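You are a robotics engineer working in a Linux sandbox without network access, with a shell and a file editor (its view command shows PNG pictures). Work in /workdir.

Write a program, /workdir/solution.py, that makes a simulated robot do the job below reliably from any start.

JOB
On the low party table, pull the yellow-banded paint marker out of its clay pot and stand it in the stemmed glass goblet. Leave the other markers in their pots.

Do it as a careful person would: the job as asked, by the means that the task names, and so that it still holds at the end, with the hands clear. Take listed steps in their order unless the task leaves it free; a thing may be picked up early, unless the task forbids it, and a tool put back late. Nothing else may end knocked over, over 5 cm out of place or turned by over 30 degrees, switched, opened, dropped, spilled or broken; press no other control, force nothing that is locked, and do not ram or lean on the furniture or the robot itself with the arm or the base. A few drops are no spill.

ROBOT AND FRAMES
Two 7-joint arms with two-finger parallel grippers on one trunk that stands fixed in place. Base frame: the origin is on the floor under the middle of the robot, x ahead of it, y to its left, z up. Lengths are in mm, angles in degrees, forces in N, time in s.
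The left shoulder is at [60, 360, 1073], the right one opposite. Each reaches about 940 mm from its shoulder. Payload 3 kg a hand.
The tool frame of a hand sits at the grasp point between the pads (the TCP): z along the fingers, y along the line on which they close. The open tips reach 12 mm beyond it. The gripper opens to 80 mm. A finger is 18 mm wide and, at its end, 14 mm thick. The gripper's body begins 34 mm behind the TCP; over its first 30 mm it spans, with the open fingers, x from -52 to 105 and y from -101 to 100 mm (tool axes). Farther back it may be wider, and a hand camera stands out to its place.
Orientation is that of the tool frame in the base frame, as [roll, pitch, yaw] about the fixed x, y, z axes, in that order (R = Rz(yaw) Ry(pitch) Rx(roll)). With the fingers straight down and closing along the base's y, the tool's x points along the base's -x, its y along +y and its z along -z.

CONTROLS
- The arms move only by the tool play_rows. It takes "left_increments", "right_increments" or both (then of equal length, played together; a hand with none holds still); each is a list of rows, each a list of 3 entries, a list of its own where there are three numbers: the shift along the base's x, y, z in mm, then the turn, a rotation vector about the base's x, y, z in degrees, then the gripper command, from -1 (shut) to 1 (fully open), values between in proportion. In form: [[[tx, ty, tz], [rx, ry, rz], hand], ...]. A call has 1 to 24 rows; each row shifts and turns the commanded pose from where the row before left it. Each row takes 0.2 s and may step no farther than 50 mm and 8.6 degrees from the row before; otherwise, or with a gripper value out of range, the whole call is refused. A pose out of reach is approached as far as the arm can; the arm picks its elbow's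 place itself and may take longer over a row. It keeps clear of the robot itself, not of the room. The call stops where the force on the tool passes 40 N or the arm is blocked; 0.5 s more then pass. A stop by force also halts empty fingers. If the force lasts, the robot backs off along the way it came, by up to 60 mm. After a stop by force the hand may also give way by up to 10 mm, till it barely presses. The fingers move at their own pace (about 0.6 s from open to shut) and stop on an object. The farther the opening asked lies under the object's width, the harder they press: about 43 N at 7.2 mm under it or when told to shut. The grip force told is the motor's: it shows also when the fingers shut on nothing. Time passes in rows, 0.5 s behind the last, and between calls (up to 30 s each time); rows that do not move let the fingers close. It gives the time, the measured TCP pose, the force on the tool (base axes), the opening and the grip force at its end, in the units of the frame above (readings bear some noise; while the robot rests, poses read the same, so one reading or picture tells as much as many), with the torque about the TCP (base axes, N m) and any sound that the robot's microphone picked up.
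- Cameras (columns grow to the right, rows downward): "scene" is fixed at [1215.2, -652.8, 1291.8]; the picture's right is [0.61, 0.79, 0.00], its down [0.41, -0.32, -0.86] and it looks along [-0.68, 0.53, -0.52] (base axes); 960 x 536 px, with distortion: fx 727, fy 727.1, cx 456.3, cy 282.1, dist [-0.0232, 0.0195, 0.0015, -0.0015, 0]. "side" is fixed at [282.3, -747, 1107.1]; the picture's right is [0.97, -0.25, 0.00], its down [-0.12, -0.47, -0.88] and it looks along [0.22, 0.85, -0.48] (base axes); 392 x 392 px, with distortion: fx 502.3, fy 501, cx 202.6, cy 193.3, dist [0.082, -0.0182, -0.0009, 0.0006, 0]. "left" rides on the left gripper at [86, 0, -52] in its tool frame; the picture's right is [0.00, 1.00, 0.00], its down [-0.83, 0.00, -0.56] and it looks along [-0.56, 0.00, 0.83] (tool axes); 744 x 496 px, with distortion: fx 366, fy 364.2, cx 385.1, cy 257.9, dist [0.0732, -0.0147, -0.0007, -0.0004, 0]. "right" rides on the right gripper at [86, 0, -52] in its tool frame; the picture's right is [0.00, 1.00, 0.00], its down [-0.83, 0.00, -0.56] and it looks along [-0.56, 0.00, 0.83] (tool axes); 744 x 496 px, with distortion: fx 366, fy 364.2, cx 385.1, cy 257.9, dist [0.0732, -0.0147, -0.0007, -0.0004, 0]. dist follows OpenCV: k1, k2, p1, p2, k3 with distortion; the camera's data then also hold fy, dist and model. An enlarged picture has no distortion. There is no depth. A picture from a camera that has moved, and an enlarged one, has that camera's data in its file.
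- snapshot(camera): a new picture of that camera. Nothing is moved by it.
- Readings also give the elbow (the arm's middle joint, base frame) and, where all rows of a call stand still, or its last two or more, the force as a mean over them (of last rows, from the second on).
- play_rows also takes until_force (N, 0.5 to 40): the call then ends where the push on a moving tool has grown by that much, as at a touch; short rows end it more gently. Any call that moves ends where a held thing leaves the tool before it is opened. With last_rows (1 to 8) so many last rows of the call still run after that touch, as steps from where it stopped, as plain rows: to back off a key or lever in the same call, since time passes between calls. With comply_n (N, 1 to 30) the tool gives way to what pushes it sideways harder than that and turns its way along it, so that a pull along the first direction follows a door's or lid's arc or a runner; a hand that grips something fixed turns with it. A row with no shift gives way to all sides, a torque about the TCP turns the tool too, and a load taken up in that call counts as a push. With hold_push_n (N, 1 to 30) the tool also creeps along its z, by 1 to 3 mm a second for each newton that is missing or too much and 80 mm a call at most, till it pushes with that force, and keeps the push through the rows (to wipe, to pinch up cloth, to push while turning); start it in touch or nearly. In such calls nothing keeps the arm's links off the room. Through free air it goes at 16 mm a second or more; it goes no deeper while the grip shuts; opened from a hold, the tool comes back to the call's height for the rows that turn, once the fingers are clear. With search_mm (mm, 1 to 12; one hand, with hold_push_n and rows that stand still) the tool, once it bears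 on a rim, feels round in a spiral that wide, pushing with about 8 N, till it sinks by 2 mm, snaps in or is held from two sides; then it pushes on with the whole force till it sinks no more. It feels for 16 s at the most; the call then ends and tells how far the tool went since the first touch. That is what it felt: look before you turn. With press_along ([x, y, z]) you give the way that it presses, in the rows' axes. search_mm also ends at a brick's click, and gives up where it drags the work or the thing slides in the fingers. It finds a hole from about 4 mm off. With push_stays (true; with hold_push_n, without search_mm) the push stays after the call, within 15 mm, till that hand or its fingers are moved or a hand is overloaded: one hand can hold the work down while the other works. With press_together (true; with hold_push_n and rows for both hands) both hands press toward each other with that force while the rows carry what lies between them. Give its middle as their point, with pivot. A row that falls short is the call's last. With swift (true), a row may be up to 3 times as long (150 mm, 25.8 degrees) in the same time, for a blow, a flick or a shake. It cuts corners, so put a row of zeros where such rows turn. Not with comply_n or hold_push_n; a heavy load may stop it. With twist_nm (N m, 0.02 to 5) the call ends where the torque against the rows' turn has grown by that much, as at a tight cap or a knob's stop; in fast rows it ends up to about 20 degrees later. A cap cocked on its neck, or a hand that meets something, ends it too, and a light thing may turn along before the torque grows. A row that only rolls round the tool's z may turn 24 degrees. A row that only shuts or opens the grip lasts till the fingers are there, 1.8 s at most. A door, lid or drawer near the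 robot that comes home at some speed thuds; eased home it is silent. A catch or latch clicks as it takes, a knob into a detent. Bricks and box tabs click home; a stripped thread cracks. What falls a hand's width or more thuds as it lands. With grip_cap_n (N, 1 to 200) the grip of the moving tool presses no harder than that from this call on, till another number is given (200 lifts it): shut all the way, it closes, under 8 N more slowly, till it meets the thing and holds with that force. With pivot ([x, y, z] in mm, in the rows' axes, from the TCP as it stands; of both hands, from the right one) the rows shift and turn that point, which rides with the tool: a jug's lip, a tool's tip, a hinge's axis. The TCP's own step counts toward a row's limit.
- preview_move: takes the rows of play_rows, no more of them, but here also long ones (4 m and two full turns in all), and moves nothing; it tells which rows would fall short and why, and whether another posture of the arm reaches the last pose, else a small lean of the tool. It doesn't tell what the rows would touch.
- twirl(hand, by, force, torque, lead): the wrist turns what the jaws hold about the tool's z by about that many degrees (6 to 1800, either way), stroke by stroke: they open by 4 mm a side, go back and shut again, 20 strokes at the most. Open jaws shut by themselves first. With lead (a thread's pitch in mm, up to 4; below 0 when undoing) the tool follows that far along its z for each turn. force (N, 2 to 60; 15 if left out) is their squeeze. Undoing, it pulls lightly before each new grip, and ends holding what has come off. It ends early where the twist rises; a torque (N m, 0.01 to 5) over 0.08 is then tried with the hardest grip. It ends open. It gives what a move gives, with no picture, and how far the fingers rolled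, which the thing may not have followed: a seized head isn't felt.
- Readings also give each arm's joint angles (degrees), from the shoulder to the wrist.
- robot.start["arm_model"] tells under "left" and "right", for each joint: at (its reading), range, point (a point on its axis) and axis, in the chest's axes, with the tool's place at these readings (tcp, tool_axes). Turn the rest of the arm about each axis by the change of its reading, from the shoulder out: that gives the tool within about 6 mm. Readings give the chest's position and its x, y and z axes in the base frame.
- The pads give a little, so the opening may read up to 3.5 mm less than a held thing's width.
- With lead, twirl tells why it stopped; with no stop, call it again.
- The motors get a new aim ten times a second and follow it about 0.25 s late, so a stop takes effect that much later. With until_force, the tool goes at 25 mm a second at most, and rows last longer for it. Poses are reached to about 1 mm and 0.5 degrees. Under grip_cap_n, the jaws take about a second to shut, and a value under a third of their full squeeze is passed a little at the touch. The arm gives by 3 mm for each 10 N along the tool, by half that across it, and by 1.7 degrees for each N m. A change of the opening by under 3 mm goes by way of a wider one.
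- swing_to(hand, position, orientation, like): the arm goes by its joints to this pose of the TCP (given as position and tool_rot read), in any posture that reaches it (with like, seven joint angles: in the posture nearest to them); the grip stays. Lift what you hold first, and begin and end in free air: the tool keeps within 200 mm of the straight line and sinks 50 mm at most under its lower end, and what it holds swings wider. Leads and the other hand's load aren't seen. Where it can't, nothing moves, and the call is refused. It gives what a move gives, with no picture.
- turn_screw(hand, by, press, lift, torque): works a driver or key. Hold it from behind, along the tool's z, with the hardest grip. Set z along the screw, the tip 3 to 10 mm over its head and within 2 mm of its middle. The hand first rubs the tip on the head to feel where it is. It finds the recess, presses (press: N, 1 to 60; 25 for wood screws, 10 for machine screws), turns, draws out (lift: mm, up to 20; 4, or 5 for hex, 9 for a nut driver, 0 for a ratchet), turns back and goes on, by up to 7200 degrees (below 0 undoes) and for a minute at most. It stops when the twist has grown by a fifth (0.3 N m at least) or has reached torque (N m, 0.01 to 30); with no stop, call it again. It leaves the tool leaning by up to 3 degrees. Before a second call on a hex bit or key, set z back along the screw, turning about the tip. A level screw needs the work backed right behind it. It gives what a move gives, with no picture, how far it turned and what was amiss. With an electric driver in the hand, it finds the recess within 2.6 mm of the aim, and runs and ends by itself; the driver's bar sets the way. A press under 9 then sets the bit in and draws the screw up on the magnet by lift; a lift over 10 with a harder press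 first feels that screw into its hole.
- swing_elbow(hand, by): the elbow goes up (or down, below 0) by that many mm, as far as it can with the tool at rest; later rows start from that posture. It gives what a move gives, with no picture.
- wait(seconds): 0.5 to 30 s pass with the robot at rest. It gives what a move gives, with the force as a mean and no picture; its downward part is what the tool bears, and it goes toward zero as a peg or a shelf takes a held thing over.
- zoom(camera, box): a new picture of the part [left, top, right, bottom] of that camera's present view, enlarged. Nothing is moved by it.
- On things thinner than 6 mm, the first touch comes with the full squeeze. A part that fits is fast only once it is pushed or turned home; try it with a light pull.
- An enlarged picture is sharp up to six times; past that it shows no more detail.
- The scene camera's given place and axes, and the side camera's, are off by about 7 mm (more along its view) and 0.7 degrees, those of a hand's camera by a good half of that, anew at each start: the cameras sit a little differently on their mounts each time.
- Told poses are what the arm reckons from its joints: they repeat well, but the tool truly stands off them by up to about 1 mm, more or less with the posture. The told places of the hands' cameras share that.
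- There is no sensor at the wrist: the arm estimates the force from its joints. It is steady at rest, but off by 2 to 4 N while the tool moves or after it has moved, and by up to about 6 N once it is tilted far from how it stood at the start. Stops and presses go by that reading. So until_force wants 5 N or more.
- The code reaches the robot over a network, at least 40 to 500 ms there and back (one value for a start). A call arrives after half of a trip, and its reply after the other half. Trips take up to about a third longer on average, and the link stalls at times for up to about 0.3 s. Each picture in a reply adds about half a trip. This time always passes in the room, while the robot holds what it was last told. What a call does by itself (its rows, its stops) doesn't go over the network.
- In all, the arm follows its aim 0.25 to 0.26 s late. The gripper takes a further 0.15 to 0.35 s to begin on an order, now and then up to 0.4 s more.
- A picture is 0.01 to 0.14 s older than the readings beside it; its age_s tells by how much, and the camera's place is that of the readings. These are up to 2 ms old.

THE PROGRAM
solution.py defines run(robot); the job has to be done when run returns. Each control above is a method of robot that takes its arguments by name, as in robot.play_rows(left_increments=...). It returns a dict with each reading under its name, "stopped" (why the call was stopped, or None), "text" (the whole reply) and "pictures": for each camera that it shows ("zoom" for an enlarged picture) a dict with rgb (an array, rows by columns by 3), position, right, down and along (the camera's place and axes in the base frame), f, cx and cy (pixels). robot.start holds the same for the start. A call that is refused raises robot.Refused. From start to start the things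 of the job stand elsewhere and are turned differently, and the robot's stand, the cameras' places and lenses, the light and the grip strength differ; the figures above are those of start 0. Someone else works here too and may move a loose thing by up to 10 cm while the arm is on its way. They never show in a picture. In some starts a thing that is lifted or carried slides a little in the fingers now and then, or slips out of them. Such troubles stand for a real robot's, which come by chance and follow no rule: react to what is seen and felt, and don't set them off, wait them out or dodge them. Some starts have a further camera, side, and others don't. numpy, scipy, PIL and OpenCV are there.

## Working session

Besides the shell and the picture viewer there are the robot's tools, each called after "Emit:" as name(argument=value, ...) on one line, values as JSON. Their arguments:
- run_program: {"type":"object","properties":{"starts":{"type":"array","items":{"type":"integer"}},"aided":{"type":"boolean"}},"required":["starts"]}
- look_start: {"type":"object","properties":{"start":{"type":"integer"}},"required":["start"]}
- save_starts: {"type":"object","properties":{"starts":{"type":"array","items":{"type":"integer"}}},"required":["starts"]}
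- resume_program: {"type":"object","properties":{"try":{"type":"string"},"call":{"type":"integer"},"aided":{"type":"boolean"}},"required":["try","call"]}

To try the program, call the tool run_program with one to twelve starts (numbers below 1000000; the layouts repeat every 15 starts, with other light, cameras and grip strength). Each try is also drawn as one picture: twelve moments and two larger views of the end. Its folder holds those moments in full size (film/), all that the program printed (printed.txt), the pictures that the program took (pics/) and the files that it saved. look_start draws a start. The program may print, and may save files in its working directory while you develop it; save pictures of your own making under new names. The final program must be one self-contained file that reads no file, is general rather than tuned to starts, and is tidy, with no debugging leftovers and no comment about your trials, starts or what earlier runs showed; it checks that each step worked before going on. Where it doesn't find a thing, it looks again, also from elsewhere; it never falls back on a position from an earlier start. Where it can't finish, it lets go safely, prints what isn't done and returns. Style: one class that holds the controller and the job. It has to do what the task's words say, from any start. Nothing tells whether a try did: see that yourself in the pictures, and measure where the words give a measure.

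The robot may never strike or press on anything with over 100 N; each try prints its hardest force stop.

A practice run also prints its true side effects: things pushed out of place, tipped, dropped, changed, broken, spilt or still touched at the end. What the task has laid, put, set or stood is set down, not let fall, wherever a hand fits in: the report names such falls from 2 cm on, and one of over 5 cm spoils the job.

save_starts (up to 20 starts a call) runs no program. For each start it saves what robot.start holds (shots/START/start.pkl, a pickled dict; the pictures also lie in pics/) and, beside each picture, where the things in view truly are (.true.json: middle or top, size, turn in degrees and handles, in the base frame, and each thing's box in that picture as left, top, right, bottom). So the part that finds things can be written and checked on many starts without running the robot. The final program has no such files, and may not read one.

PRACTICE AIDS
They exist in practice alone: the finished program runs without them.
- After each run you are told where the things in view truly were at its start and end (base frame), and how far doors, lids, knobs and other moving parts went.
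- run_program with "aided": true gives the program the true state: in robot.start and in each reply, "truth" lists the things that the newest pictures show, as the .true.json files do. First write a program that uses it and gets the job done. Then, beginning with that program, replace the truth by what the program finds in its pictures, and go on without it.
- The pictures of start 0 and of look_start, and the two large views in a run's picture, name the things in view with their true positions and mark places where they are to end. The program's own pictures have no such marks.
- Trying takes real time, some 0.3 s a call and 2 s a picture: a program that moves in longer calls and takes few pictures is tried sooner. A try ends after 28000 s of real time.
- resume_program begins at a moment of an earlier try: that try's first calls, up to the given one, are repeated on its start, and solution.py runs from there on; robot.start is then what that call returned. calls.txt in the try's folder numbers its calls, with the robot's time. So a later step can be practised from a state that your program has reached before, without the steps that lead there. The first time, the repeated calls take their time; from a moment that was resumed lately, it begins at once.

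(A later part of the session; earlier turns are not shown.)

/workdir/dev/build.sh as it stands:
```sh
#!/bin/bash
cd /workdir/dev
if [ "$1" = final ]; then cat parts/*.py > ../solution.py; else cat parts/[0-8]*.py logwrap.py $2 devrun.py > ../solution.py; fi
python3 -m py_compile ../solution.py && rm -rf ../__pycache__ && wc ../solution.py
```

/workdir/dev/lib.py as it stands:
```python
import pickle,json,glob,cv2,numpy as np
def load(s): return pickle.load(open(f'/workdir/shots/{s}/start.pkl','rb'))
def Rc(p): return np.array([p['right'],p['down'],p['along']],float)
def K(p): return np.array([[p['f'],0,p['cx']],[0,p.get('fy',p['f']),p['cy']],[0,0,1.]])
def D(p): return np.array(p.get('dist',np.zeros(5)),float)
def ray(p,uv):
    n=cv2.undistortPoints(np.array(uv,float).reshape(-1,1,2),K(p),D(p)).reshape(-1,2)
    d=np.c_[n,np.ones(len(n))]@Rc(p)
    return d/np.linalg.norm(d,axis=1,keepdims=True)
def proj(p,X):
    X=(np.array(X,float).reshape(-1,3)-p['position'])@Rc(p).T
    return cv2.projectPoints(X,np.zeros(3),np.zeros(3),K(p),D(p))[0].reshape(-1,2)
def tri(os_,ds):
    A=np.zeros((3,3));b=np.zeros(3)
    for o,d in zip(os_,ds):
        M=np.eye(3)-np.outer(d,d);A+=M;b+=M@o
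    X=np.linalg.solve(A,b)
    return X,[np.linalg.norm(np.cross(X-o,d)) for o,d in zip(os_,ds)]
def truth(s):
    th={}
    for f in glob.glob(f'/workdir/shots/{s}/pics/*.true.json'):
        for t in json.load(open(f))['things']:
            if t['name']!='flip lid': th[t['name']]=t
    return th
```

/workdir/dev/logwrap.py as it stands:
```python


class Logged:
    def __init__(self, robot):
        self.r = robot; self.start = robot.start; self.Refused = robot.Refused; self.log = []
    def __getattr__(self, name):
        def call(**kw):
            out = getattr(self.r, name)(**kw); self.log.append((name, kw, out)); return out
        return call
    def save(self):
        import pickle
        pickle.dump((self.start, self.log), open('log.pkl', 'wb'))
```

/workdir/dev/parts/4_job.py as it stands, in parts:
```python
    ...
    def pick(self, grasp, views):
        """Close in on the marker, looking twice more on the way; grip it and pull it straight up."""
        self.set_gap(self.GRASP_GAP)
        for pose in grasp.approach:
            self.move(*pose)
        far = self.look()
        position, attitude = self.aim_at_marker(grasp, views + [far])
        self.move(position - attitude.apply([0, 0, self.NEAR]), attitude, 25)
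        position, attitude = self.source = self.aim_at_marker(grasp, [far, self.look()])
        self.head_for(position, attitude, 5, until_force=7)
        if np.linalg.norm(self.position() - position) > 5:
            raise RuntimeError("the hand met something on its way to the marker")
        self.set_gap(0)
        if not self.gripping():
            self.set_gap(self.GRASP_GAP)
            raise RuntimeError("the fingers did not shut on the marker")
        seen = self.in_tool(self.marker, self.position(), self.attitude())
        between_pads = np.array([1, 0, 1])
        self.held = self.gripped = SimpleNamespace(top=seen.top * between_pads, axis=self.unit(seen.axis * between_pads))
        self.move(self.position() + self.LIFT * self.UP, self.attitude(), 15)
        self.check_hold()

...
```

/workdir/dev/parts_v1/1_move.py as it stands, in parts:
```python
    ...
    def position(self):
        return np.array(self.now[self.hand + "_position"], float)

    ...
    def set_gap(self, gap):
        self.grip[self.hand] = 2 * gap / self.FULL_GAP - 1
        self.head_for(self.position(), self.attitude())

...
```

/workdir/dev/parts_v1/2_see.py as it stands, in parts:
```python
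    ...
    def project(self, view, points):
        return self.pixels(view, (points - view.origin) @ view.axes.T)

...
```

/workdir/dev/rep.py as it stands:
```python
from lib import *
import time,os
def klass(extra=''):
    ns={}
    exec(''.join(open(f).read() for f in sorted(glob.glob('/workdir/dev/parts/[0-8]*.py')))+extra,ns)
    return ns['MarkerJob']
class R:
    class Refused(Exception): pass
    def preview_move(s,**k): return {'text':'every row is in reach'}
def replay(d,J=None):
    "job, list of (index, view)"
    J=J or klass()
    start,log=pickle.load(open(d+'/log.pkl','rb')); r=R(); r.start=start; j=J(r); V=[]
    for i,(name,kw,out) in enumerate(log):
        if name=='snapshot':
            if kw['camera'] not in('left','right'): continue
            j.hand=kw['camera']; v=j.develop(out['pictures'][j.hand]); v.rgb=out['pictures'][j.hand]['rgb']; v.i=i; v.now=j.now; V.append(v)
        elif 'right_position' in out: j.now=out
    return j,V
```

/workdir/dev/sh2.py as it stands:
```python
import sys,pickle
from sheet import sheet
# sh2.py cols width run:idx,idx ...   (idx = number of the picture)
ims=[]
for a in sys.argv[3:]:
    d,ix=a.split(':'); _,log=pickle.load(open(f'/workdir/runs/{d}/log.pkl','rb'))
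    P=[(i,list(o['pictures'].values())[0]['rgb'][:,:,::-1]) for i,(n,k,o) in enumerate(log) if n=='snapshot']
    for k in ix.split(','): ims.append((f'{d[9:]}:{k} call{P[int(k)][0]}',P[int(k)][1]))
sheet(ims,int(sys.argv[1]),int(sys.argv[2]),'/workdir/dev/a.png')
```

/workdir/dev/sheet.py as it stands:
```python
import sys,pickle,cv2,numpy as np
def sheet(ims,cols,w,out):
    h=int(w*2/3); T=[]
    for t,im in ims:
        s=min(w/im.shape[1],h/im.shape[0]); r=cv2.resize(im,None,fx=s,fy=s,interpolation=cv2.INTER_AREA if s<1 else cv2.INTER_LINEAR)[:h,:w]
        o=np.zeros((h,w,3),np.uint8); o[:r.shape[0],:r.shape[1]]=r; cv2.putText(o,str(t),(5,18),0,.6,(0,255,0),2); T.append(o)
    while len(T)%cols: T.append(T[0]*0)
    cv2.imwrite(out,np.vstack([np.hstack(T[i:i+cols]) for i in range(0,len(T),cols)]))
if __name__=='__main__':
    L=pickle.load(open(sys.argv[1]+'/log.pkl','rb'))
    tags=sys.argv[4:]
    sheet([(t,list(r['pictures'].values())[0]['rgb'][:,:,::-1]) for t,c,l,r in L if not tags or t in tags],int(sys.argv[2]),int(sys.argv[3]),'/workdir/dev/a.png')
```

```bash
cd /workdir/dev; cp -r parts parts_v2; for d in ../runs/011_*; do echo $d $(grep -E 'fit_held|shows_hold' $d/notes.txt | cut -d' ' -f4- | sed 's/, 0), /) /'); done
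```

```text
../runs/011_start12345 [0.76] (([-4.4, -0.09, -9.5], [0.42, 0.0, 0.91]) 10.5) [0.7] (([-4.44, -0.13, -9.59], [0.42, -0.0, 0.91]) 10.5)
../runs/011_start135790 [0.63] (([-4.75, -0.25, -9.79], [0.48, -0.0, 0.88]) 10.3) [0.66] (([-4.81, -0.03, -9.95], [0.48, 0.0, 0.88]) 10.3)
../runs/011_start23456 [0.66] (([-4.1, 0.11, -9.7], [0.4, 0.0, 0.92]) 10.6) [0.6] (([-4.46, 0.13, -10.14], [0.41, -0.0, 0.91]) 10.6)
../runs/011_start34567 [0.67] (([-5.22, -0.16, -9.73], [0.5, -0.0, 0.86]) 10.3) [0.63] (([-4.96, -0.09, -9.52], [0.49, -0.0, 0.87]) 10.3)
../runs/011_start45678 [0.71] (([-5.2, -0.42, -9.12], [0.5, -0.0, 0.87]) 10.7) [0.7] (([-4.57, -0.39, -8.57], [0.48, -0.0, 0.88]) 10.7)
../runs/011_start56789 [0.78] (([-4.56, -0.26, -9.53], [0.42, -0.0, 0.91]) 11.1) [0.63] (([-3.88, -0.28, -8.88], [0.38, -0.0, 0.92]) 11.0)
../runs/011_start67891 [0.69] (([-4.3, -0.15, -10.16], [0.48, -0.0, 0.87]) 10.2) [0.66] (([-4.45, 0.0, -10.34], [0.49, -0.0, 0.87]) 10.2)
../runs/011_start78912 [0.77] (([-4.62, -0.09, -9.3], [0.42, 0.0, 0.91]) 10.7) [0.7] (([-4.61, -0.01, -9.29], [0.42, -0.0, 0.91]) 10.7)
../runs/011_start89123 [0.7] (([-5.96, -0.29, -8.69], [0.49, 0.0, 0.87]) 10.4) [0.69] (([-5.94, -0.31, -8.68], [0.49, 0.0, 0.87]) 10.4)
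../runs/011_start91234 [0.77] (([-4.26, 0.12, -10.24], [0.42, 0.0, 0.91]) 11.2) [0.64] (([-4.24, 0.18, -10.25], [0.42, -0.0, 0.91]) 11.2)
```

View /workdir/runs/011_start34567/film.png

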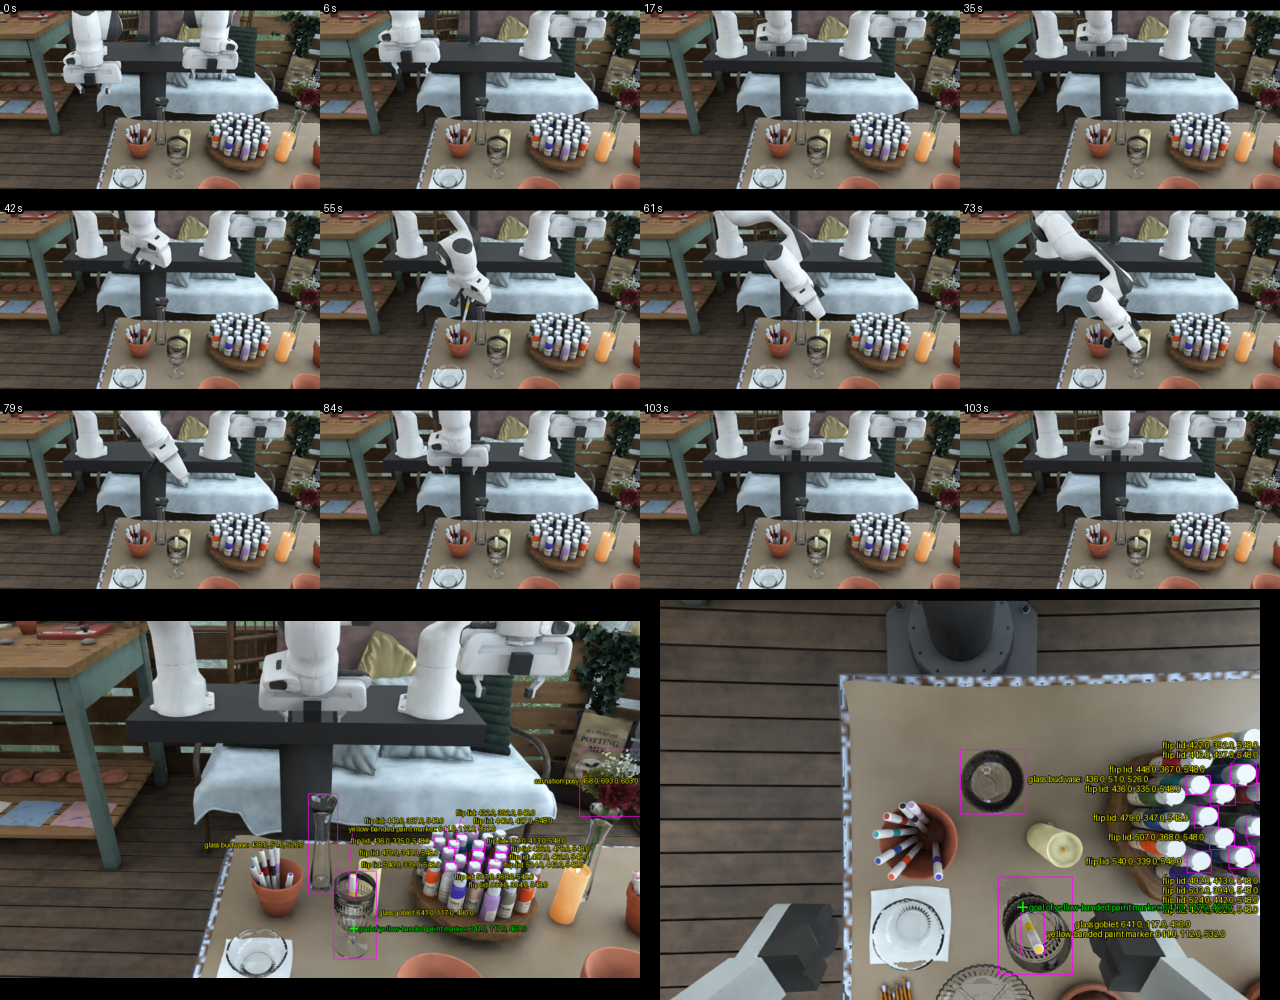

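```bash
cd /workdir/dev; cat > hook_drop2.py <<'EOF'


class Hooked(MarkerJob):
    "development only: lets the marker fall once, during the lift"
    dropped = False
    def move(self, position, attitude, step=40.0):
        if not self.dropped and self.held is not None:
            self.dropped = True
            h = {461: {-115: 50, -65: 110}, 511: {-115: 175, -15: 140}}
            x = 461 if self.position()[0] < 485 else 511
            y = min(h[x], key=lambda y: abs(y + 13 - self.position()[1]))
            super().move(self.position() + h[x][y] * self.UP, attitude, step)
            print('test drop from', h[x][y])
            self.set_gap(20); self.set_gap(0)
        super().move(position, attitude, step)
EOF
./build.sh dev hook_drop2.py
```

```text
  858  5230 46134 ../solution.py
```

Emit:
run_program(starts=[0,1,2,7])

```text
start 0: the program ran to its end; ended at 139 s after 103 calls; force stops 0; side effects: none; picture: runs/012_start0/film.png
truly, at the start (base frame, mm): yellow-banded paint marker middle [461.0, -115.0, 474.0], turned 89.0 degrees; glass goblet middle [587.0, 28.0, 490.0], turned -29.0 degrees; flip lid middle [473.0, 207.0, 548.0], turned to -0.0 degrees (shut 0.0, open 150.0); flip lid middle [525.0, 253.0, 548.0], turned to -0.0 degrees (shut 0.0, open 150.0); flip lid middle [490.0, 239.0, 548.0], turned to -0.0 degrees (shut 0.0, open 150.0); flip lid middle [437.0, 211.0, 548.0], turned to -0.0 degrees (shut 0.0, open 150.0); flip lid middle [524.0, 291.0, 548.0], turned to -0.0 degrees (shut 0.0, open 150.0); flip lid middle [457.0, 268.0, 548.0], turned to -0.0 degrees (shut 0.0, open 150.0); flip lid middle [429.0, 247.0, 548.0], turned to -0.0 degrees (shut 0.0, open 150.0); flip lid middle [483.0, 294.0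, 548.0], turned to -0.0 degrees (shut 0.0, open 150.0); flip lid middle [400.0, 205.0, 548.0], turned to -0.0 degrees (shut 0.0, open 150.0); flip lid middle [551.0, 319.0, 548.0], turned to -0.0 degrees (shut 0.0, open 150.0); flip lid middle [510.0, 330.0, 548.0], turned to -0.0 degrees (shut 0.0, open 150.0); flip lid middle [386.0, 235.0, 548.0], turned to -0.0 degrees (shut 0.0, open 150.0); flip lid middle [398.0, 267.0, 548.0], turned to -0.0 degrees (shut 0.0, open 150.0); flip lid middle [442.0, 313.0, 548.0], turned to -0.0 degrees (shut 0.0, open 150.0)
truly, at the end (base frame, mm): yellow-banded paint marker middle [592.0, 21.0, 532.0], turned 72.0 degrees; glass goblet middle [587.0, 28.0, 490.0], turned -29.0 degrees; carnation posy middle [408.0, 593.0, 603.0], turned 90.0 degrees; flip lid middle [471.0, 390.0, 548.0], turned to -0.0 degrees (shut 0.0, open 150.0); flip lid middle [475.0, 434.0, 548.0], turned to -0.0 degrees (shut 0.0, open 150.0); flip lid middle [501.0, 366.0, 548.0], turned to -0.0 degrees (shut 0.0, open 150.0); flip lid middle [523.0, 403.0, 548.0], turned to -0.0 degrees (shut 0.0, open 150.0); flip lid middle [433.0, 406.0, 548.0], turned to -0.0 degrees (shut 0.0, open 150.0); flip lid middle [447.0, 362.0, 548.0], turned to -0.0 degrees (shut 0.0, open 150.0); glass bud vase middle [386.0, -49.0, 526.0], turned 90.0 degrees; flip lid middle [442.0, 440.0, 548.0], turned to -0.0 degrees (shut 0.0, open 150.0); flip lid middle [474.0, 342.0, 548.0], turned to -0.0 degrees (shut 0.0, open 150.0); flip lid middle [416.0, 376.0, 548.0], turned to -0.0 degrees (shut 0.0, open 150.0); flip lid middle [540.0, 357.0, 548.0], turned to -0.0 degrees (shut 0.0, open 150.0); flip lid middle [510.0, 330.0, 548.0], turned to -0.0 degrees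 (shut 0.0, open 150.0); flip lid middle [409.0, 434.0, 548.0], turned to -0.0 degrees (shut 0.0, open 150.0)
truly, parts that move: flip lid turns from 0 (shut) to 150 (open) degrees: -0 at the start, -0 to -0 on the way, -0 at the end; flip lid turns from 0 (shut) to 150 (open) degrees: -0 at the start, -0 to -0 on the way, -0 at the end; flip lid turns from 0 (shut) to 150 (open) degrees: -0 at the start, -0 to -0 on the way, -0 at the end; flip lid turns from 0 (shut) to 150 (open) degrees: -0 at the start, -0 to -0 on the way, -0 at the end; flip lid turns from 0 (shut) to 150 (open) degrees: -0 at the start, -0 to -0 on the way, -0 at the end; flip lid turns from 0 (shut) to 150 (open) degrees: -0 at the start, -0 to -0 on the way, -0 at the end; flip lid turns from 0 (shut) to 150 (open) degrees: -0 at the start, -0 to -0 on the way, -0 at the end; flip lid turns from 0 (shut) to 150 (open) degrees: -0 at the start, -0 to -0 on the way, -0 at the end
test drop from 50
Setback: the marker has slipped out of the fingers.
The yellow-banded marker stands in the goblet.

start 1: the program ran to its end; ended at 144 s after 103 calls; force stops 0; side effects: none; picture: runs/012_start1/film.png
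truly, at the start (base frame, mm): yellow-banded paint marker middle [461.0, -65.0, 474.0], turned 89.0 degrees; glass goblet middle [574.0, 104.0, 490.0], turned -96.0 degrees; flip lid middle [473.0, 257.0, 548.0], turned to -0.0 degrees (shut 0.0, open 150.0); flip lid middle [490.0, 289.0, 548.0], turned to -0.0 degrees (shut 0.0, open 150.0); flip lid middle [525.0, 303.0, 548.0], turned to -0.0 degrees (shut 0.0, open 150.0); flip lid middle [437.0, 261.0, 548.0], turned to -0.0 degrees (shut 0.0, open 150.0); flip lid middle [400.0, 255.0, 548.0], turned to -0.0 degrees (shut 0.0, open 150.0); flip lid middle [524.0, 341.0, 548.0], turned to -0.0 degrees (shut 0.0, open 150.0); flip lid middle [428.0, 297.0, 548.0], turned to -0.0 degrees (shut 0.0, open 150.0); flip lid middle [457.0, 318.0, 548.0], turned to -0.0 degrees (shut 0.0, open 150.0); flip lid middle [483.0, 344.0, 548.0], turned to -0.0 degrees (shut 0.0, open 150.0); flip lid middle [386.0, 286.0, 548.0], turned to -0.0 degrees (shut 0.0, open 150.0); flip lid middle [551.0, 369.0, 548.0], turned to -0.0 degrees (shut 0.0, open 150.0); flip lid middle [398.0, 318.0, 548.0], turned to -0.0 degrees (shut 0.0, open 150.0); flip lid middle [510.0, 380.0, 548.0], turned to -0.0 degrees (shut 0.0, open 150.0); flip lid middle [442.0, 363.0, 548.0], turned to -0.0 degrees (shut 0.0, open 150.0)
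truly, at the end (base frame, mm): yellow-banded paint marker middle [576.0, 101.0, 532.0], turned 105.0 degrees; glass goblet middle [574.0, 104.0, 490.0], turned -96.0 degrees; carnation posy middle [407.0, 643.0, 603.0], turned 90.0 degrees; flip lid middle [474.0, 392.0, 548.0], turned to -0.0 degrees (shut 0.0, open 150.0); flip lid middle [500.0, 417.0, 548.0], turned to -0.0 degrees (shut 0.0, open 150.0); flip lid middle [510.0, 380.0, 548.0], turned to -0.0 degrees (shut 0.0, open 150.0); flip lid middle [447.0, 413.0, 548.0], turned to -0.0 degrees (shut 0.0, open 150.0); flip lid middle [471.0, 440.0, 548.0], turned to -0.0 degrees (shut 0.0, open 150.0); flip lid middle [442.0, 363.0, 548.0], turned to -0.0 degrees (shut 0.0, open 150.0); flip lid middle [483.0, 344.0, 548.0], turned to -0.0 degrees (shut 0.0, open 150.0); glass bud vase middle [386.0, 1.0, 526.0], turned 90.0 degrees; flip lid middle [540.0, 408.0, 548.0], turned to -0.0 degrees (shut 0.0, open 150.0); flip lid middle [523.0, 453.0, 548.0], turned to -0.0 degrees (shut 0.0, open 150.0); flip lid middle [416.0, 426.0, 548.0], turned to -0.0 degrees (shut 0.0, open 150.0); flip lid middle [524.0, 341.0, 548.0], turned to -0.0 degrees (shut 0.0, open 150.0); flip lid middle [433.0, 456.0, 548.0], turned to -0.0 degrees (shut 0.0, open 150.0)
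truly, parts that move: flip lid turns from 0 (shut) to 150 (open) degrees: -0 at the start, -0 to -0 on the way, -0 at the end; flip lid turns from 0 (shut) to 150 (open) degrees: -0 at the start, -0 to -0 on the way, -0 at the end; flip lid turns from 0 (shut) to 150 (open) degrees: -0 at the start, -0 to -0 on the way, -0 at the end; flip lid turns from 0 (shut) to 150 (open) degrees: -0 at the start, -0 to -0 on the way, -0 at the end; flip lid turns from 0 (shut) to 150 (open) degrees: -0 at the start, -0 to -0 on the way, -0 at the end; flip lid turns from 0 (shut) to 150 (open) degrees: -0 at the start, -0 to -0 on the way, -0 at the end; flip lid turns from 0 (shut) to 150 (open) degrees: -0 at the start, -0 to -0 on the way, -0 at the end; flip lid turns from 0 (shut) to 150 (open) degrees: -0 at the start, -0 to -0 on the way, -0 at the end
test drop from 110
Setback: the marker has slipped out of the fingers.
The yellow-banded marker stands in the goblet.

start 2: the program ran to its end; ended at 178 s after 130 calls; force stops 0; side effects: none; picture: runs/012_start2/film.png
truly, at the start (base frame, mm): yellow-banded paint marker middle [511.0, -114.0, 474.0], turned 89.0 degrees; glass goblet middle [621.0, 52.0, 490.0], turned 5.0 degrees; flip lid middle [575.0, 253.0, 548.0], turned to -0.0 degrees (shut 0.0, open 150.0); flip lid middle [540.0, 239.0, 548.0], turned to -0.0 degrees (shut 0.0, open 150.0); flip lid middle [523.0, 207.0, 548.0], turned to -0.0 degrees (shut 0.0, open 150.0); flip lid middle [574.0, 291.0, 548.0], turned to -0.0 degrees (shut 0.0, open 150.0); flip lid middle [507.0, 268.0, 548.0], turned to -0.0 degrees (shut 0.0, open 150.0); flip lid middle [533.0, 294.0, 548.0], turned to -0.0 degrees (shut 0.0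, open 150.0); flip lid middle [487.0, 211.0, 548.0], turned to -0.0 degrees (shut 0.0, open 150.0); flip lid middle [479.0, 247.0, 548.0], turned to -0.0 degrees (shut 0.0, open 150.0); flip lid middle [601.0, 319.0, 548.0], turned to -0.0 degrees (shut 0.0, open 150.0); flip lid middle [560.0, 330.0, 548.0], turned to -0.0 degrees (shut 0.0, open 150.0); flip lid middle [492.0, 313.0, 548.0], turned to -0.0 degrees (shut 0.0, open 150.0); flip lid middle [450.0, 205.0, 548.0], turned to -0.0 degrees (shut 0.0, open 150.0); flip lid middle [524.0, 342.0, 548.0], turned to -0.0 degrees (shut 0.0, open 150.0); flip lid middle [448.0, 268.0, 548.0], turned to -0.0 degrees (shut 0.0, open 150.0)
truly, at the end (base frame, mm): yellow-banded paint marker middle [624.0, 52.0, 532.0], turned 97.0 degrees; glass goblet middle [621.0, 52.0, 490.0], turned 5.0 degrees; carnation posy middle [457.0, 593.0, 603.0], turned 90.0 degrees; flip lid middle [483.0, 406.0, 548.0], turned to -0.0 degrees (shut 0.0, open 150.0); flip lid middle [466.0, 376.0, 548.0], turned to -0.0 degrees (shut 0.0, open 150.0); glass bud vase middle [436.0, -49.0, 526.0], turned 90.0 degrees; flip lid middle [497.0, 363.0, 548.0], turned to -0.0 degrees (shut 0.0, open 150.0); flip lid middle [458.0, 434.0, 548.0], turned to -0.0 degrees (shut 0.0, open 150.0); flip lid middle [521.0, 390.0, 548.0], turned to -0.0 degrees (shut 0.0, open 150.0); flip lid middle [492.0, 441.0, 548.0], turned to -0.0 degrees (shut 0.0, open 150.0); flip lid middle [433.0, 386.0, 548.0], turned to -0.0 degrees (shut 0.0, open 150.0); flip lid middle [428.0, 419.0, 548.0], turned to -0.0 degrees (shut 0.0, open 150.0); flip lid middle [525.0, 434.0, 548.0], turned to -0.0 degrees (shut 0.0, open 150.0); flip lid middle [524.0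, 342.0, 548.0], turned to -0.0 degrees (shut 0.0, open 150.0); flip lid middle [416.0, 357.0, 548.0], turned to -0.0 degrees (shut 0.0, open 150.0); flip lid middle [550.0, 367.0, 548.0], turned to -0.0 degrees (shut 0.0, open 150.0)
truly, parts that move: flip lid turns from 0 (shut) to 150 (open) degrees: -0 at the start, -0 to -0 on the way, -0 at the end; flip lid turns from 0 (shut) to 150 (open) degrees: -0 at the start, -0 to -0 on the way, -0 at the end; flip lid turns from 0 (shut) to 150 (open) degrees: -0 at the start, -0 to -0 on the way, -0 at the end; flip lid turns from 0 (shut) to 150 (open) degrees: -0 at the start, -0 to -0 on the way, -0 at the end; flip lid turns from 0 (shut) to 150 (open) degrees: -0 at the start, -0 to -0 on the way, -0 at the end; flip lid turns from 0 (shut) to 150 (open) degrees: -0 at the start, -0 to -0 on the way, -0 at the end; flip lid turns from 0 (shut) to 150 (open) degrees: -0 at the start, -0 to -0 on the way, -0 at the end; flip lid turns from 0 (shut) to 150 (open) degrees: -0 at the start, -0 to -0 on the way, -0 at the end
test drop from 175
Setback: the marker has slipped out of the fingers.
Setback: the marker is not where it was seen.
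The yellow-banded marker stands in the goblet.

start 7: the program ran to its end; ended at 304 s after 232 calls; force stops 0; side effects: table marker was pushed out of place; picture: runs/012_start7/film.png
truly, at the start (base frame, mm): yellow-banded paint marker middle [511.0, -14.0, 474.0], turned 89.0 degrees; glass goblet middle [641.0, 117.0, 490.0], turned -96.0 degrees; flip lid middle [523.0, 307.0, 548.0], turned to -0.0 degrees (shut 0.0, open 150.0); flip lid middle [487.0, 311.0, 548.0], turned to -0.0 degrees (shut 0.0, open 150.0); flip lid middle [450.0, 305.0, 548.0], turned to -0.0 degrees (shut 0.0, open 150.0); flip lid middle [540.0, 339.0, 548.0], turned to -0.0 degrees (shut 0.0, open 150.0); flip lid middle [478.0, 347.0, 548.0], turned to -0.0 degrees (shut 0.0, open 150.0); flip lid middle [436.0, 336.0, 548.0], turned to -0.0 degrees (shut 0.0, open 150.0); flip lid middle [507.0, 368.0, 548.0], turned to -0.0 degrees (shut 0.0, open 150.0); flip lid middle [575.0, 353.0, 548.0], turned to -0.0 degrees (shut 0.0, open 150.0); flip lid middle [402.0, 338.0, 548.0], turned to -0.0 degrees (shut 0.0, open 150.0); flip lid middle [448.0, 368.0, 548.0], turned to -0.0 degrees (shut 0.0, open 150.0); flip lid middle [533.0, 394.0, 548.0], turned to -0.0 degrees (shut 0.0, open 150.0); flip lid middle [574.0, 391.0, 548.0], turned to -0.0 degrees (shut 0.0, open 150.0); flip lid middle [386.0, 367.0, 548.0], turned to -0.0 degrees (shut 0.0, open 150.0); flip lid middle [422.0, 393.0, 548.0], turned to -0.0 degrees (shut 0.0, open 150.0)
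truly, at the end (base frame, mm): yellow-banded paint marker middle [621.0, 119.0, 531.0], turned 144.0 degrees; glass goblet middle [641.0, 117.0, 490.0], turned -96.0 degrees; carnation posy middle [457.0, 693.0, 603.0], turned 90.0 degrees; flip lid middle [492.0, 413.0, 548.0], turned to -0.0 degrees (shut 0.0, open 150.0); flip lid middle [507.0, 368.0, 548.0], turned to -0.0 degrees (shut 0.0, open 150.0); flip lid middle [446.0, 427.0, 548.0], turned to -0.0 degrees (shut 0.0, open 150.0); flip lid middle [448.0, 368.0, 548.0], turned to -0.0 degrees (shut 0.0, open 150.0); flip lid middle [478.0, 347.0, 548.0], turned to -0.0 degrees (shut 0.0, open 150.0); flip lid middle [533.0, 394.0, 548.0], turned to -0.0 degrees (shut 0.0, open 150.0); flip lid middle [422.0, 393.0, 548.0], turned to -0.0 degrees (shut 0.0, open 150.0); flip lid middle [524.0, 442.0, 548.0], turned to -0.0 degrees (shut 0.0, open 150.0); flip lid middle [497.0, 463.0, 548.0], turned to -0.0 degrees (shut 0.0, open 150.0); flip lid middle [466.0, 476.0, 548.0], turned to -0.0 degrees (shut 0.0, open 150.0); flip lid middle [436.0, 336.0, 548.0], turned to -0.0 degrees (shut 0.0, open 150.0); flip lid middle [540.0, 339.0, 548.0], turned to -0.0 degrees (shut 0.0, open 150.0); flip lid middle [560.0, 430.0, 548.0], turned to -0.0 degrees (shut 0.0, open 150.0)
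truly, parts that move: flip lid turns from 0 (shut) to 150 (open) degrees: -0 at the start, -0 to -0 on the way, -0 at the end; flip lid turns from 0 (shut) to 150 (open) degrees: -0 at the start, -0 to -0 on the way, -0 at the end; flip lid turns from 0 (shut) to 150 (open) degrees: -0 at the start, -0 to -0 on the way, -0 at the end; flip lid turns from 0 (shut) to 150 (open) degrees: -0 at the start, -0 to -0 on the way, -0 at the end; flip lid turns from 0 (shut) to 150 (open) degrees: -0 at the start, -0 to -0 on the way, -0 at the end; flip lid turns from 0 (shut) to 150 (open) degrees: -0 at the start, -0 to -0 on the way, -0 at the end; flip lid turns from 0 (shut) to 150 (open) degrees: -0 at the start, -0 to -0 on the way, -0 at the end; flip lid turns from 0 (shut) to 150 (open) degrees: -0 at the start, -0 to -0 on the way, -0 at the end
test drop from 140
Setback: the marker has slipped out of the fingers.
Setback: the marker is not seen in the fingers.
Setback: what the fingers held was not seen to be the yellow-banded marker.
Setback: the marker is not where it was seen.
Setback: the marker is not where it was seen.
The yellow-banded marker stands in the goblet.
```

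```bash
cd /workdir/dev; for s in 7 2; do grep -vE 'plan_st|find_rim' ../runs/012_start$s/notes.txt | sed -n '6,34p' | cut -c1-170; echo; done; python3 sh2.py 3 520 012_start7:8,12,14,15,16,30 012_start2:11,14,15
```

```text
61 t=67.6 plan_grasp (array([5]), array([ True]), (297, [-0.38, -0.04, -0.92]))
66 t=90.3 aim_at_marker ([562.31, -13.65, 533.92], [-0.35, -0.12, -0.93], [0.6, 0.51, 0.47, 0.39, 0.48, 0.56, 0.42])
68 t=92.5 aim_at_marker ([567.42, -16.55, 540.95], [-0.35, -0.1, -0.93], [0.43, 0.35])
72 t=99.2 fit_held [0.0]
72 t=99.2 shows_hold (([-1.2, -0.0, -10.93], [0.09, -0.0, 1.0], 0), 11.5)
93 t=113.2 fit_held [0.0]
93 t=113.2 shows_hold (([-1.2, -0.0, -10.93], [0.09, -0.0, 1.0], 0), 11.5)
93 t=113.2 fit_held [0.0]
93 t=113.2 shows_hold (([-1.2, -0.0, -10.93], [0.09, -0.0, 1.0], 0), 11.5)
93 t=113.2 fit_held [0.0]
93 t=113.2 shows_hold (([-1.2, -0.0, -10.93], [0.09, -0.0, 1.0], 0), 11.5)
93 t=113.2 fit_held [0.0]
93 t=113.2 shows_hold (([-1.2, -0.0, -10.93], [0.09, -0.0, 1.0], 0), 11.5)
93 t=113.2 fit_held [0.0]
93 t=113.2 shows_hold (([-1.2, -0.0, -10.93], [0.09, -0.0, 1.0], 0), 11.5)
93 t=113.2 fit_held [0.0]
93 t=113.2 shows_hold (([-1.2, -0.0, -10.93], [0.09, -0.0, 1.0], 0), 11.5)
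99 t=138.4 feel_down (True, [563.3, -17.7, 530.8])
122 t=159.2 find_marker ([573.45, -28.76, 530.7], [-0.43, -0.01, -0.9], [0.61, 0.56, 0.56, 0.56, 0.52, 0.68])
127 t=159.2 plan_grasp (array([5]), array([ True]), (297, [-0.47, 0.07, -0.88]))
132 t=178.2 aim_at_marker ([574.54, -28.58, 530.92], [-0.46, -0.01, -0.89], [0.56, 0.57, 0.56, 0.56, 0.51, 0.64, 0.32])
156 t=197.1 find_marker ([573.53, -29.02, 529.6], [-0.43, -0.0, -0.9], [0.61, 0.56, 0.54, 0.55, 0.53, 0.65])
158 t=197.1 plan_grasp (array([10]), array([ True]), (294, [-0.5, 0.15, -0.85]))
185 t=235.0 find_marker ([573.69, -28.98, 530.48], [-0.43, -0.01, -0.9], [0.61, 0.54, 0.55, 0.55, 0.53, 0.63])
187 t=235.0 plan_grasp (array([10]), array([ True]), (122, [-0.34, -0.16, -0.93]))
192 t=257.4 aim_at_marker ([574.78, -29.34, 530.75], [-0.43, 0.0, -0.9], [0.61, 0.53, 0.53, 0.53, 0.52, 0.64, 0.53])
194 t=259.3 aim_at_marker ([575.27, -29.36, 531.98], [-0.44, 0.02, -0.9], [0.53, 0.48])
198 t=266.2 fit_held [0.73]
198 t=266.2 shows_hold (([-1.0, -0.18, -11.64], [0.14, -0.0, 0.99], 0), 11.5)

60 t=64.2 plan_grasp (array([10]), array([ True]), (342, [-0.16, 0.05, -0.99]))
85 t=107.8 find_marker ([518.71, -129.64, 536.68], [0.01, 0.0, -1.0], [0.4, 0.43, 0.5, 0.5, 0.42, 0.36])
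87 t=107.8 plan_grasp (array([5]), array([ True]), (353, [-0.08, 0.01, -1.0]))
92 t=128.1 aim_at_marker ([518.3, -130.13, 547.5], [0.0, -0.0, -1.0], [0.4, 0.34, 0.19, 0.23, 0.3, 0.33, 0.71])
94 t=130.3 aim_at_marker ([516.8, -130.34, 542.51], [-0.03, 0.0, -1.0], [0.7, 0.79])
98 t=137.5 fit_held [0.69]
98 t=137.5 shows_hold (([-0.79, -0.17, -11.19], [0.08, -0.0, 1.0], 0), 11.3)
98 t=137.5 pick [516.52, -130.32, 531.51]
99 t=137.5 carrying_height 733.47
102 t=141.7 fit_held [0.54]
102 t=141.7 shows_hold (([-0.43, -0.17, -10.18], [0.06, 0.0, 1.0], 0), 11.3)
102 t=141.7 check_goblet [620.33, 51.47, 578.97]
106 t=149.8 feel_down (False, [631.4, 48.8, 614.0])
107 t=153.7 feel_down (True, [632.2, 49.0, 588.3])
129 t=172.8 find_marker ([627.97, 51.85, 598.31], [0.01, 0.0, -1.0], [0.4, 0.41, 0.35, 0.34, 0.4, 0.39])
```

View /workdir/dev/a.png

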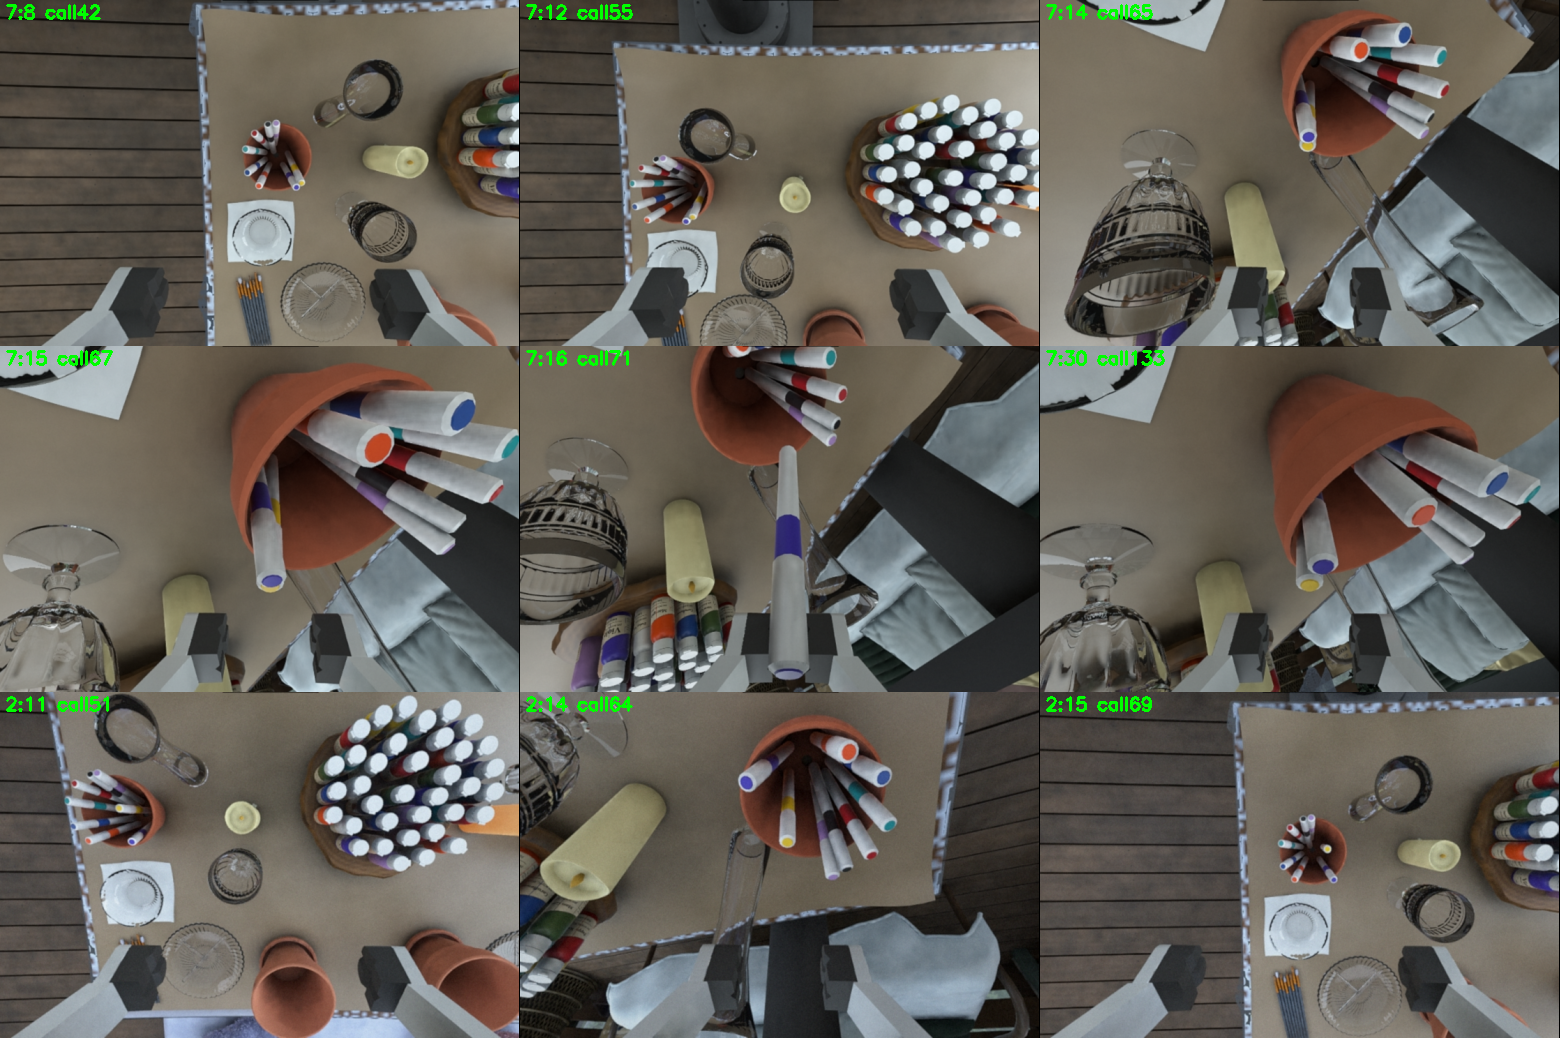

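```bash
cd /workdir/dev; cat > t18.py <<'EOF'
import glob,numpy as np,sys
F=[];N=[];S=[];S2=[];E=[];P=[]
for d in sorted(glob.glob('/workdir/runs/*')):
    if not any(d[14:].startswith(a) for a in sys.argv[1:]): continue
    last=None
    for l in open(d+'/notes.txt'):
        if 'find_marker (' in l:
            last=eval(l[l.index('('):]); (E if last[0][2]>570 else P).append(sorted(last[2])[-2])
        if 'aim_at_marker' in l:
            m=eval(l[l.index('('):]); s=np.array(m[0])-last[0]
            (F if len(m[2])>2 else N).append(m[2][-1]); (S if len(m[2])>2 else S2).append(np.linalg.norm(s)); last=m
for n,a in(('far',F),('near',N),('shift far',S),('shift near',S2),('pot',P),('end',E)): print(n,np.round(np.sort(a),2))
EOF
python3 t18.py 008 009 010 011
```

```text
far [0.53 0.6  0.65 0.66 0.68 0.68 0.77 0.79 0.8  0.81 0.83 0.83 0.86 0.88
 0.88 0.89 0.89 0.9  0.9  0.91 0.91 0.91 0.92 0.92 0.93 0.93 0.94]
near [0.39 0.53 0.55 0.66 0.71 0.78 0.81 0.82 0.82 0.83 0.83 0.83 0.85 0.86
 0.86 0.86 0.87 0.87 0.88 0.88 0.9  0.9  0.91 0.92 0.94 0.94 0.95]
shift far [0.74 0.91 1.29 1.36 1.42 1.84 2.06 2.06 2.22 2.23 2.32 2.41 2.6  2.79
 4.02 4.18 4.22 4.76 4.9  5.05 5.26 6.07 6.24 6.27 6.57 6.72 6.87]
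shift near [0.74 0.8  0.89 1.3  1.32 1.4  1.51 1.52 1.69 1.69 2.03 2.17 2.31 2.45
 2.77 3.39 3.52 3.59 3.64 3.65 3.79 3.91 4.12 4.61 5.2  6.84 7.04]
pot [0.42 0.43 0.44 0.44 0.45 0.45 0.45 0.46 0.46 0.46 0.46 0.48 0.49 0.5
 0.5  0.51 0.52 0.52 0.54 0.54 0.55 0.55 0.56 0.56 0.58 0.59 0.62 0.62
 0.62 0.64 0.65 0.65 0.65 0.65 0.66 0.67 0.67 0.67 0.68 0.68 0.69 0.69
 0.69 0.69 0.72]
end [0.4  0.4  0.41 0.42 0.43 0.44 0.44 0.44 0.45 0.45 0.45 0.45 0.46 0.47
 0.47 0.48 0.48 0.48 0.49 0.49 0.51 0.52 0.52 0.52]
```

```bash
cd /workdir/dev; cat > t19.py <<'EOF'
from rep import *
from sheet import sheet
import sys
ims=[]
for d in sorted(glob.glob('/workdir/runs/00[89]*')+glob.glob('/workdir/runs/01[01]*')):
    L=[l for l in open(d+'/notes.txt')]
    A=[(int(l.split()[0]),eval(l[l.index('('):])) for l in L if 'aim_at_marker' in l]
    if min(A[0][1][2][-1],A[1][1][2][-1])>0.62: continue
    j,V=replay(d)
    print(d,np.round(j.mount['right'],1),[eval(l[l.index('('):]) for l in L if 'find_marker' in l][0],A[:2],[l for l in L if 'shows_hold' in l or 'check_hold' in l][0])
    for n,m in A[:2]:
        v=[v for v in V if v.i==n-1][0]; im=v.rgb[:,:,::-1].copy()
        pts=np.array(m[0])+np.outer([0,41.5,66,136],m[1]); px=j.project(v,pts)
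        im=cv2.resize(im,None,fx=3,fy=3)
        for p in px: cv2.circle(im,tuple(int(3*x+1) for x in p),3,(0,0,255),-1)
        c=(px[1]*3).astype(int); x0=max(c[0]-300,0); y0=max(c[1]-200,0)
        ims.append((d[-6:]+' %.2f'%m[2][-1],im[y0:y0+400,x0:x0+600]))
sheet(ims,4,390,'a.png')
EOF
python3 t19.py
```

```text
/workdir/runs/008_start100 [ 0.6  4.6 10.   0.2] ([457.6, -49.41, 537.48], [0.08, -0.23, -0.97], [0.54, 0.62, 0.53, 0.39, 0.42, 0.44]) [(30, ([457.29, -48.69, 542.17], [0.08, -0.23, -0.97], [0.52, 0.6, 0.47, 0.38, 0.42, 0.43, 0.6])), (32, ([459.73, -48.84, 542.29], [0.02, -0.22, -0.97], [0.54, 0.55]))] 36 t=51.2 check_hold (([-5.39, -0.06, -7.9], [0.57, -0.0, 0.82], 0), 11.7)

/workdir/runs/008_start428 [-1.1  0.1 -8.6 -0.3] ([459.0, -48.57, 537.35], [0.08, -0.22, -0.97], [0.55, 0.6, 0.52, 0.4, 0.44, 0.44]) [(30, ([458.73, -48.04, 543.56], [0.08, -0.23, -0.97], [0.54, 0.54, 0.49, 0.33, 0.41, 0.42, 0.53])), (32, ([458.73, -48.44, 540.82], [-0.01, -0.25, -0.97], [0.48, 0.39]))] 36 t=61.9 check_hold (([-10.25, -0.02, -4.68], [0.65, -0.01, 0.76], 0), 11.5)

/workdir/runs/008_start664 [-1.1  3.9  5.7 -0.1] ([456.76, -101.19, 540.48], [0.08, -0.24, -0.97], [0.48, 0.53, 0.44, 0.32, 0.27, 0.36]) [(30, ([456.82, -97.93, 542.83], [0.08, -0.26, -0.96], [0.0, 0.36, 0.38, 0.24, 0.13, 0.25, 0.65])), (32, ([458.08, -98.73, 542.55], [0.04, -0.22, -0.98], [0.6, 0.53]))] 36 t=52.4 check_hold (([-7.23, 0.23, -6.89], [0.52, -0.0, 0.86], 0), 11.5)
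```

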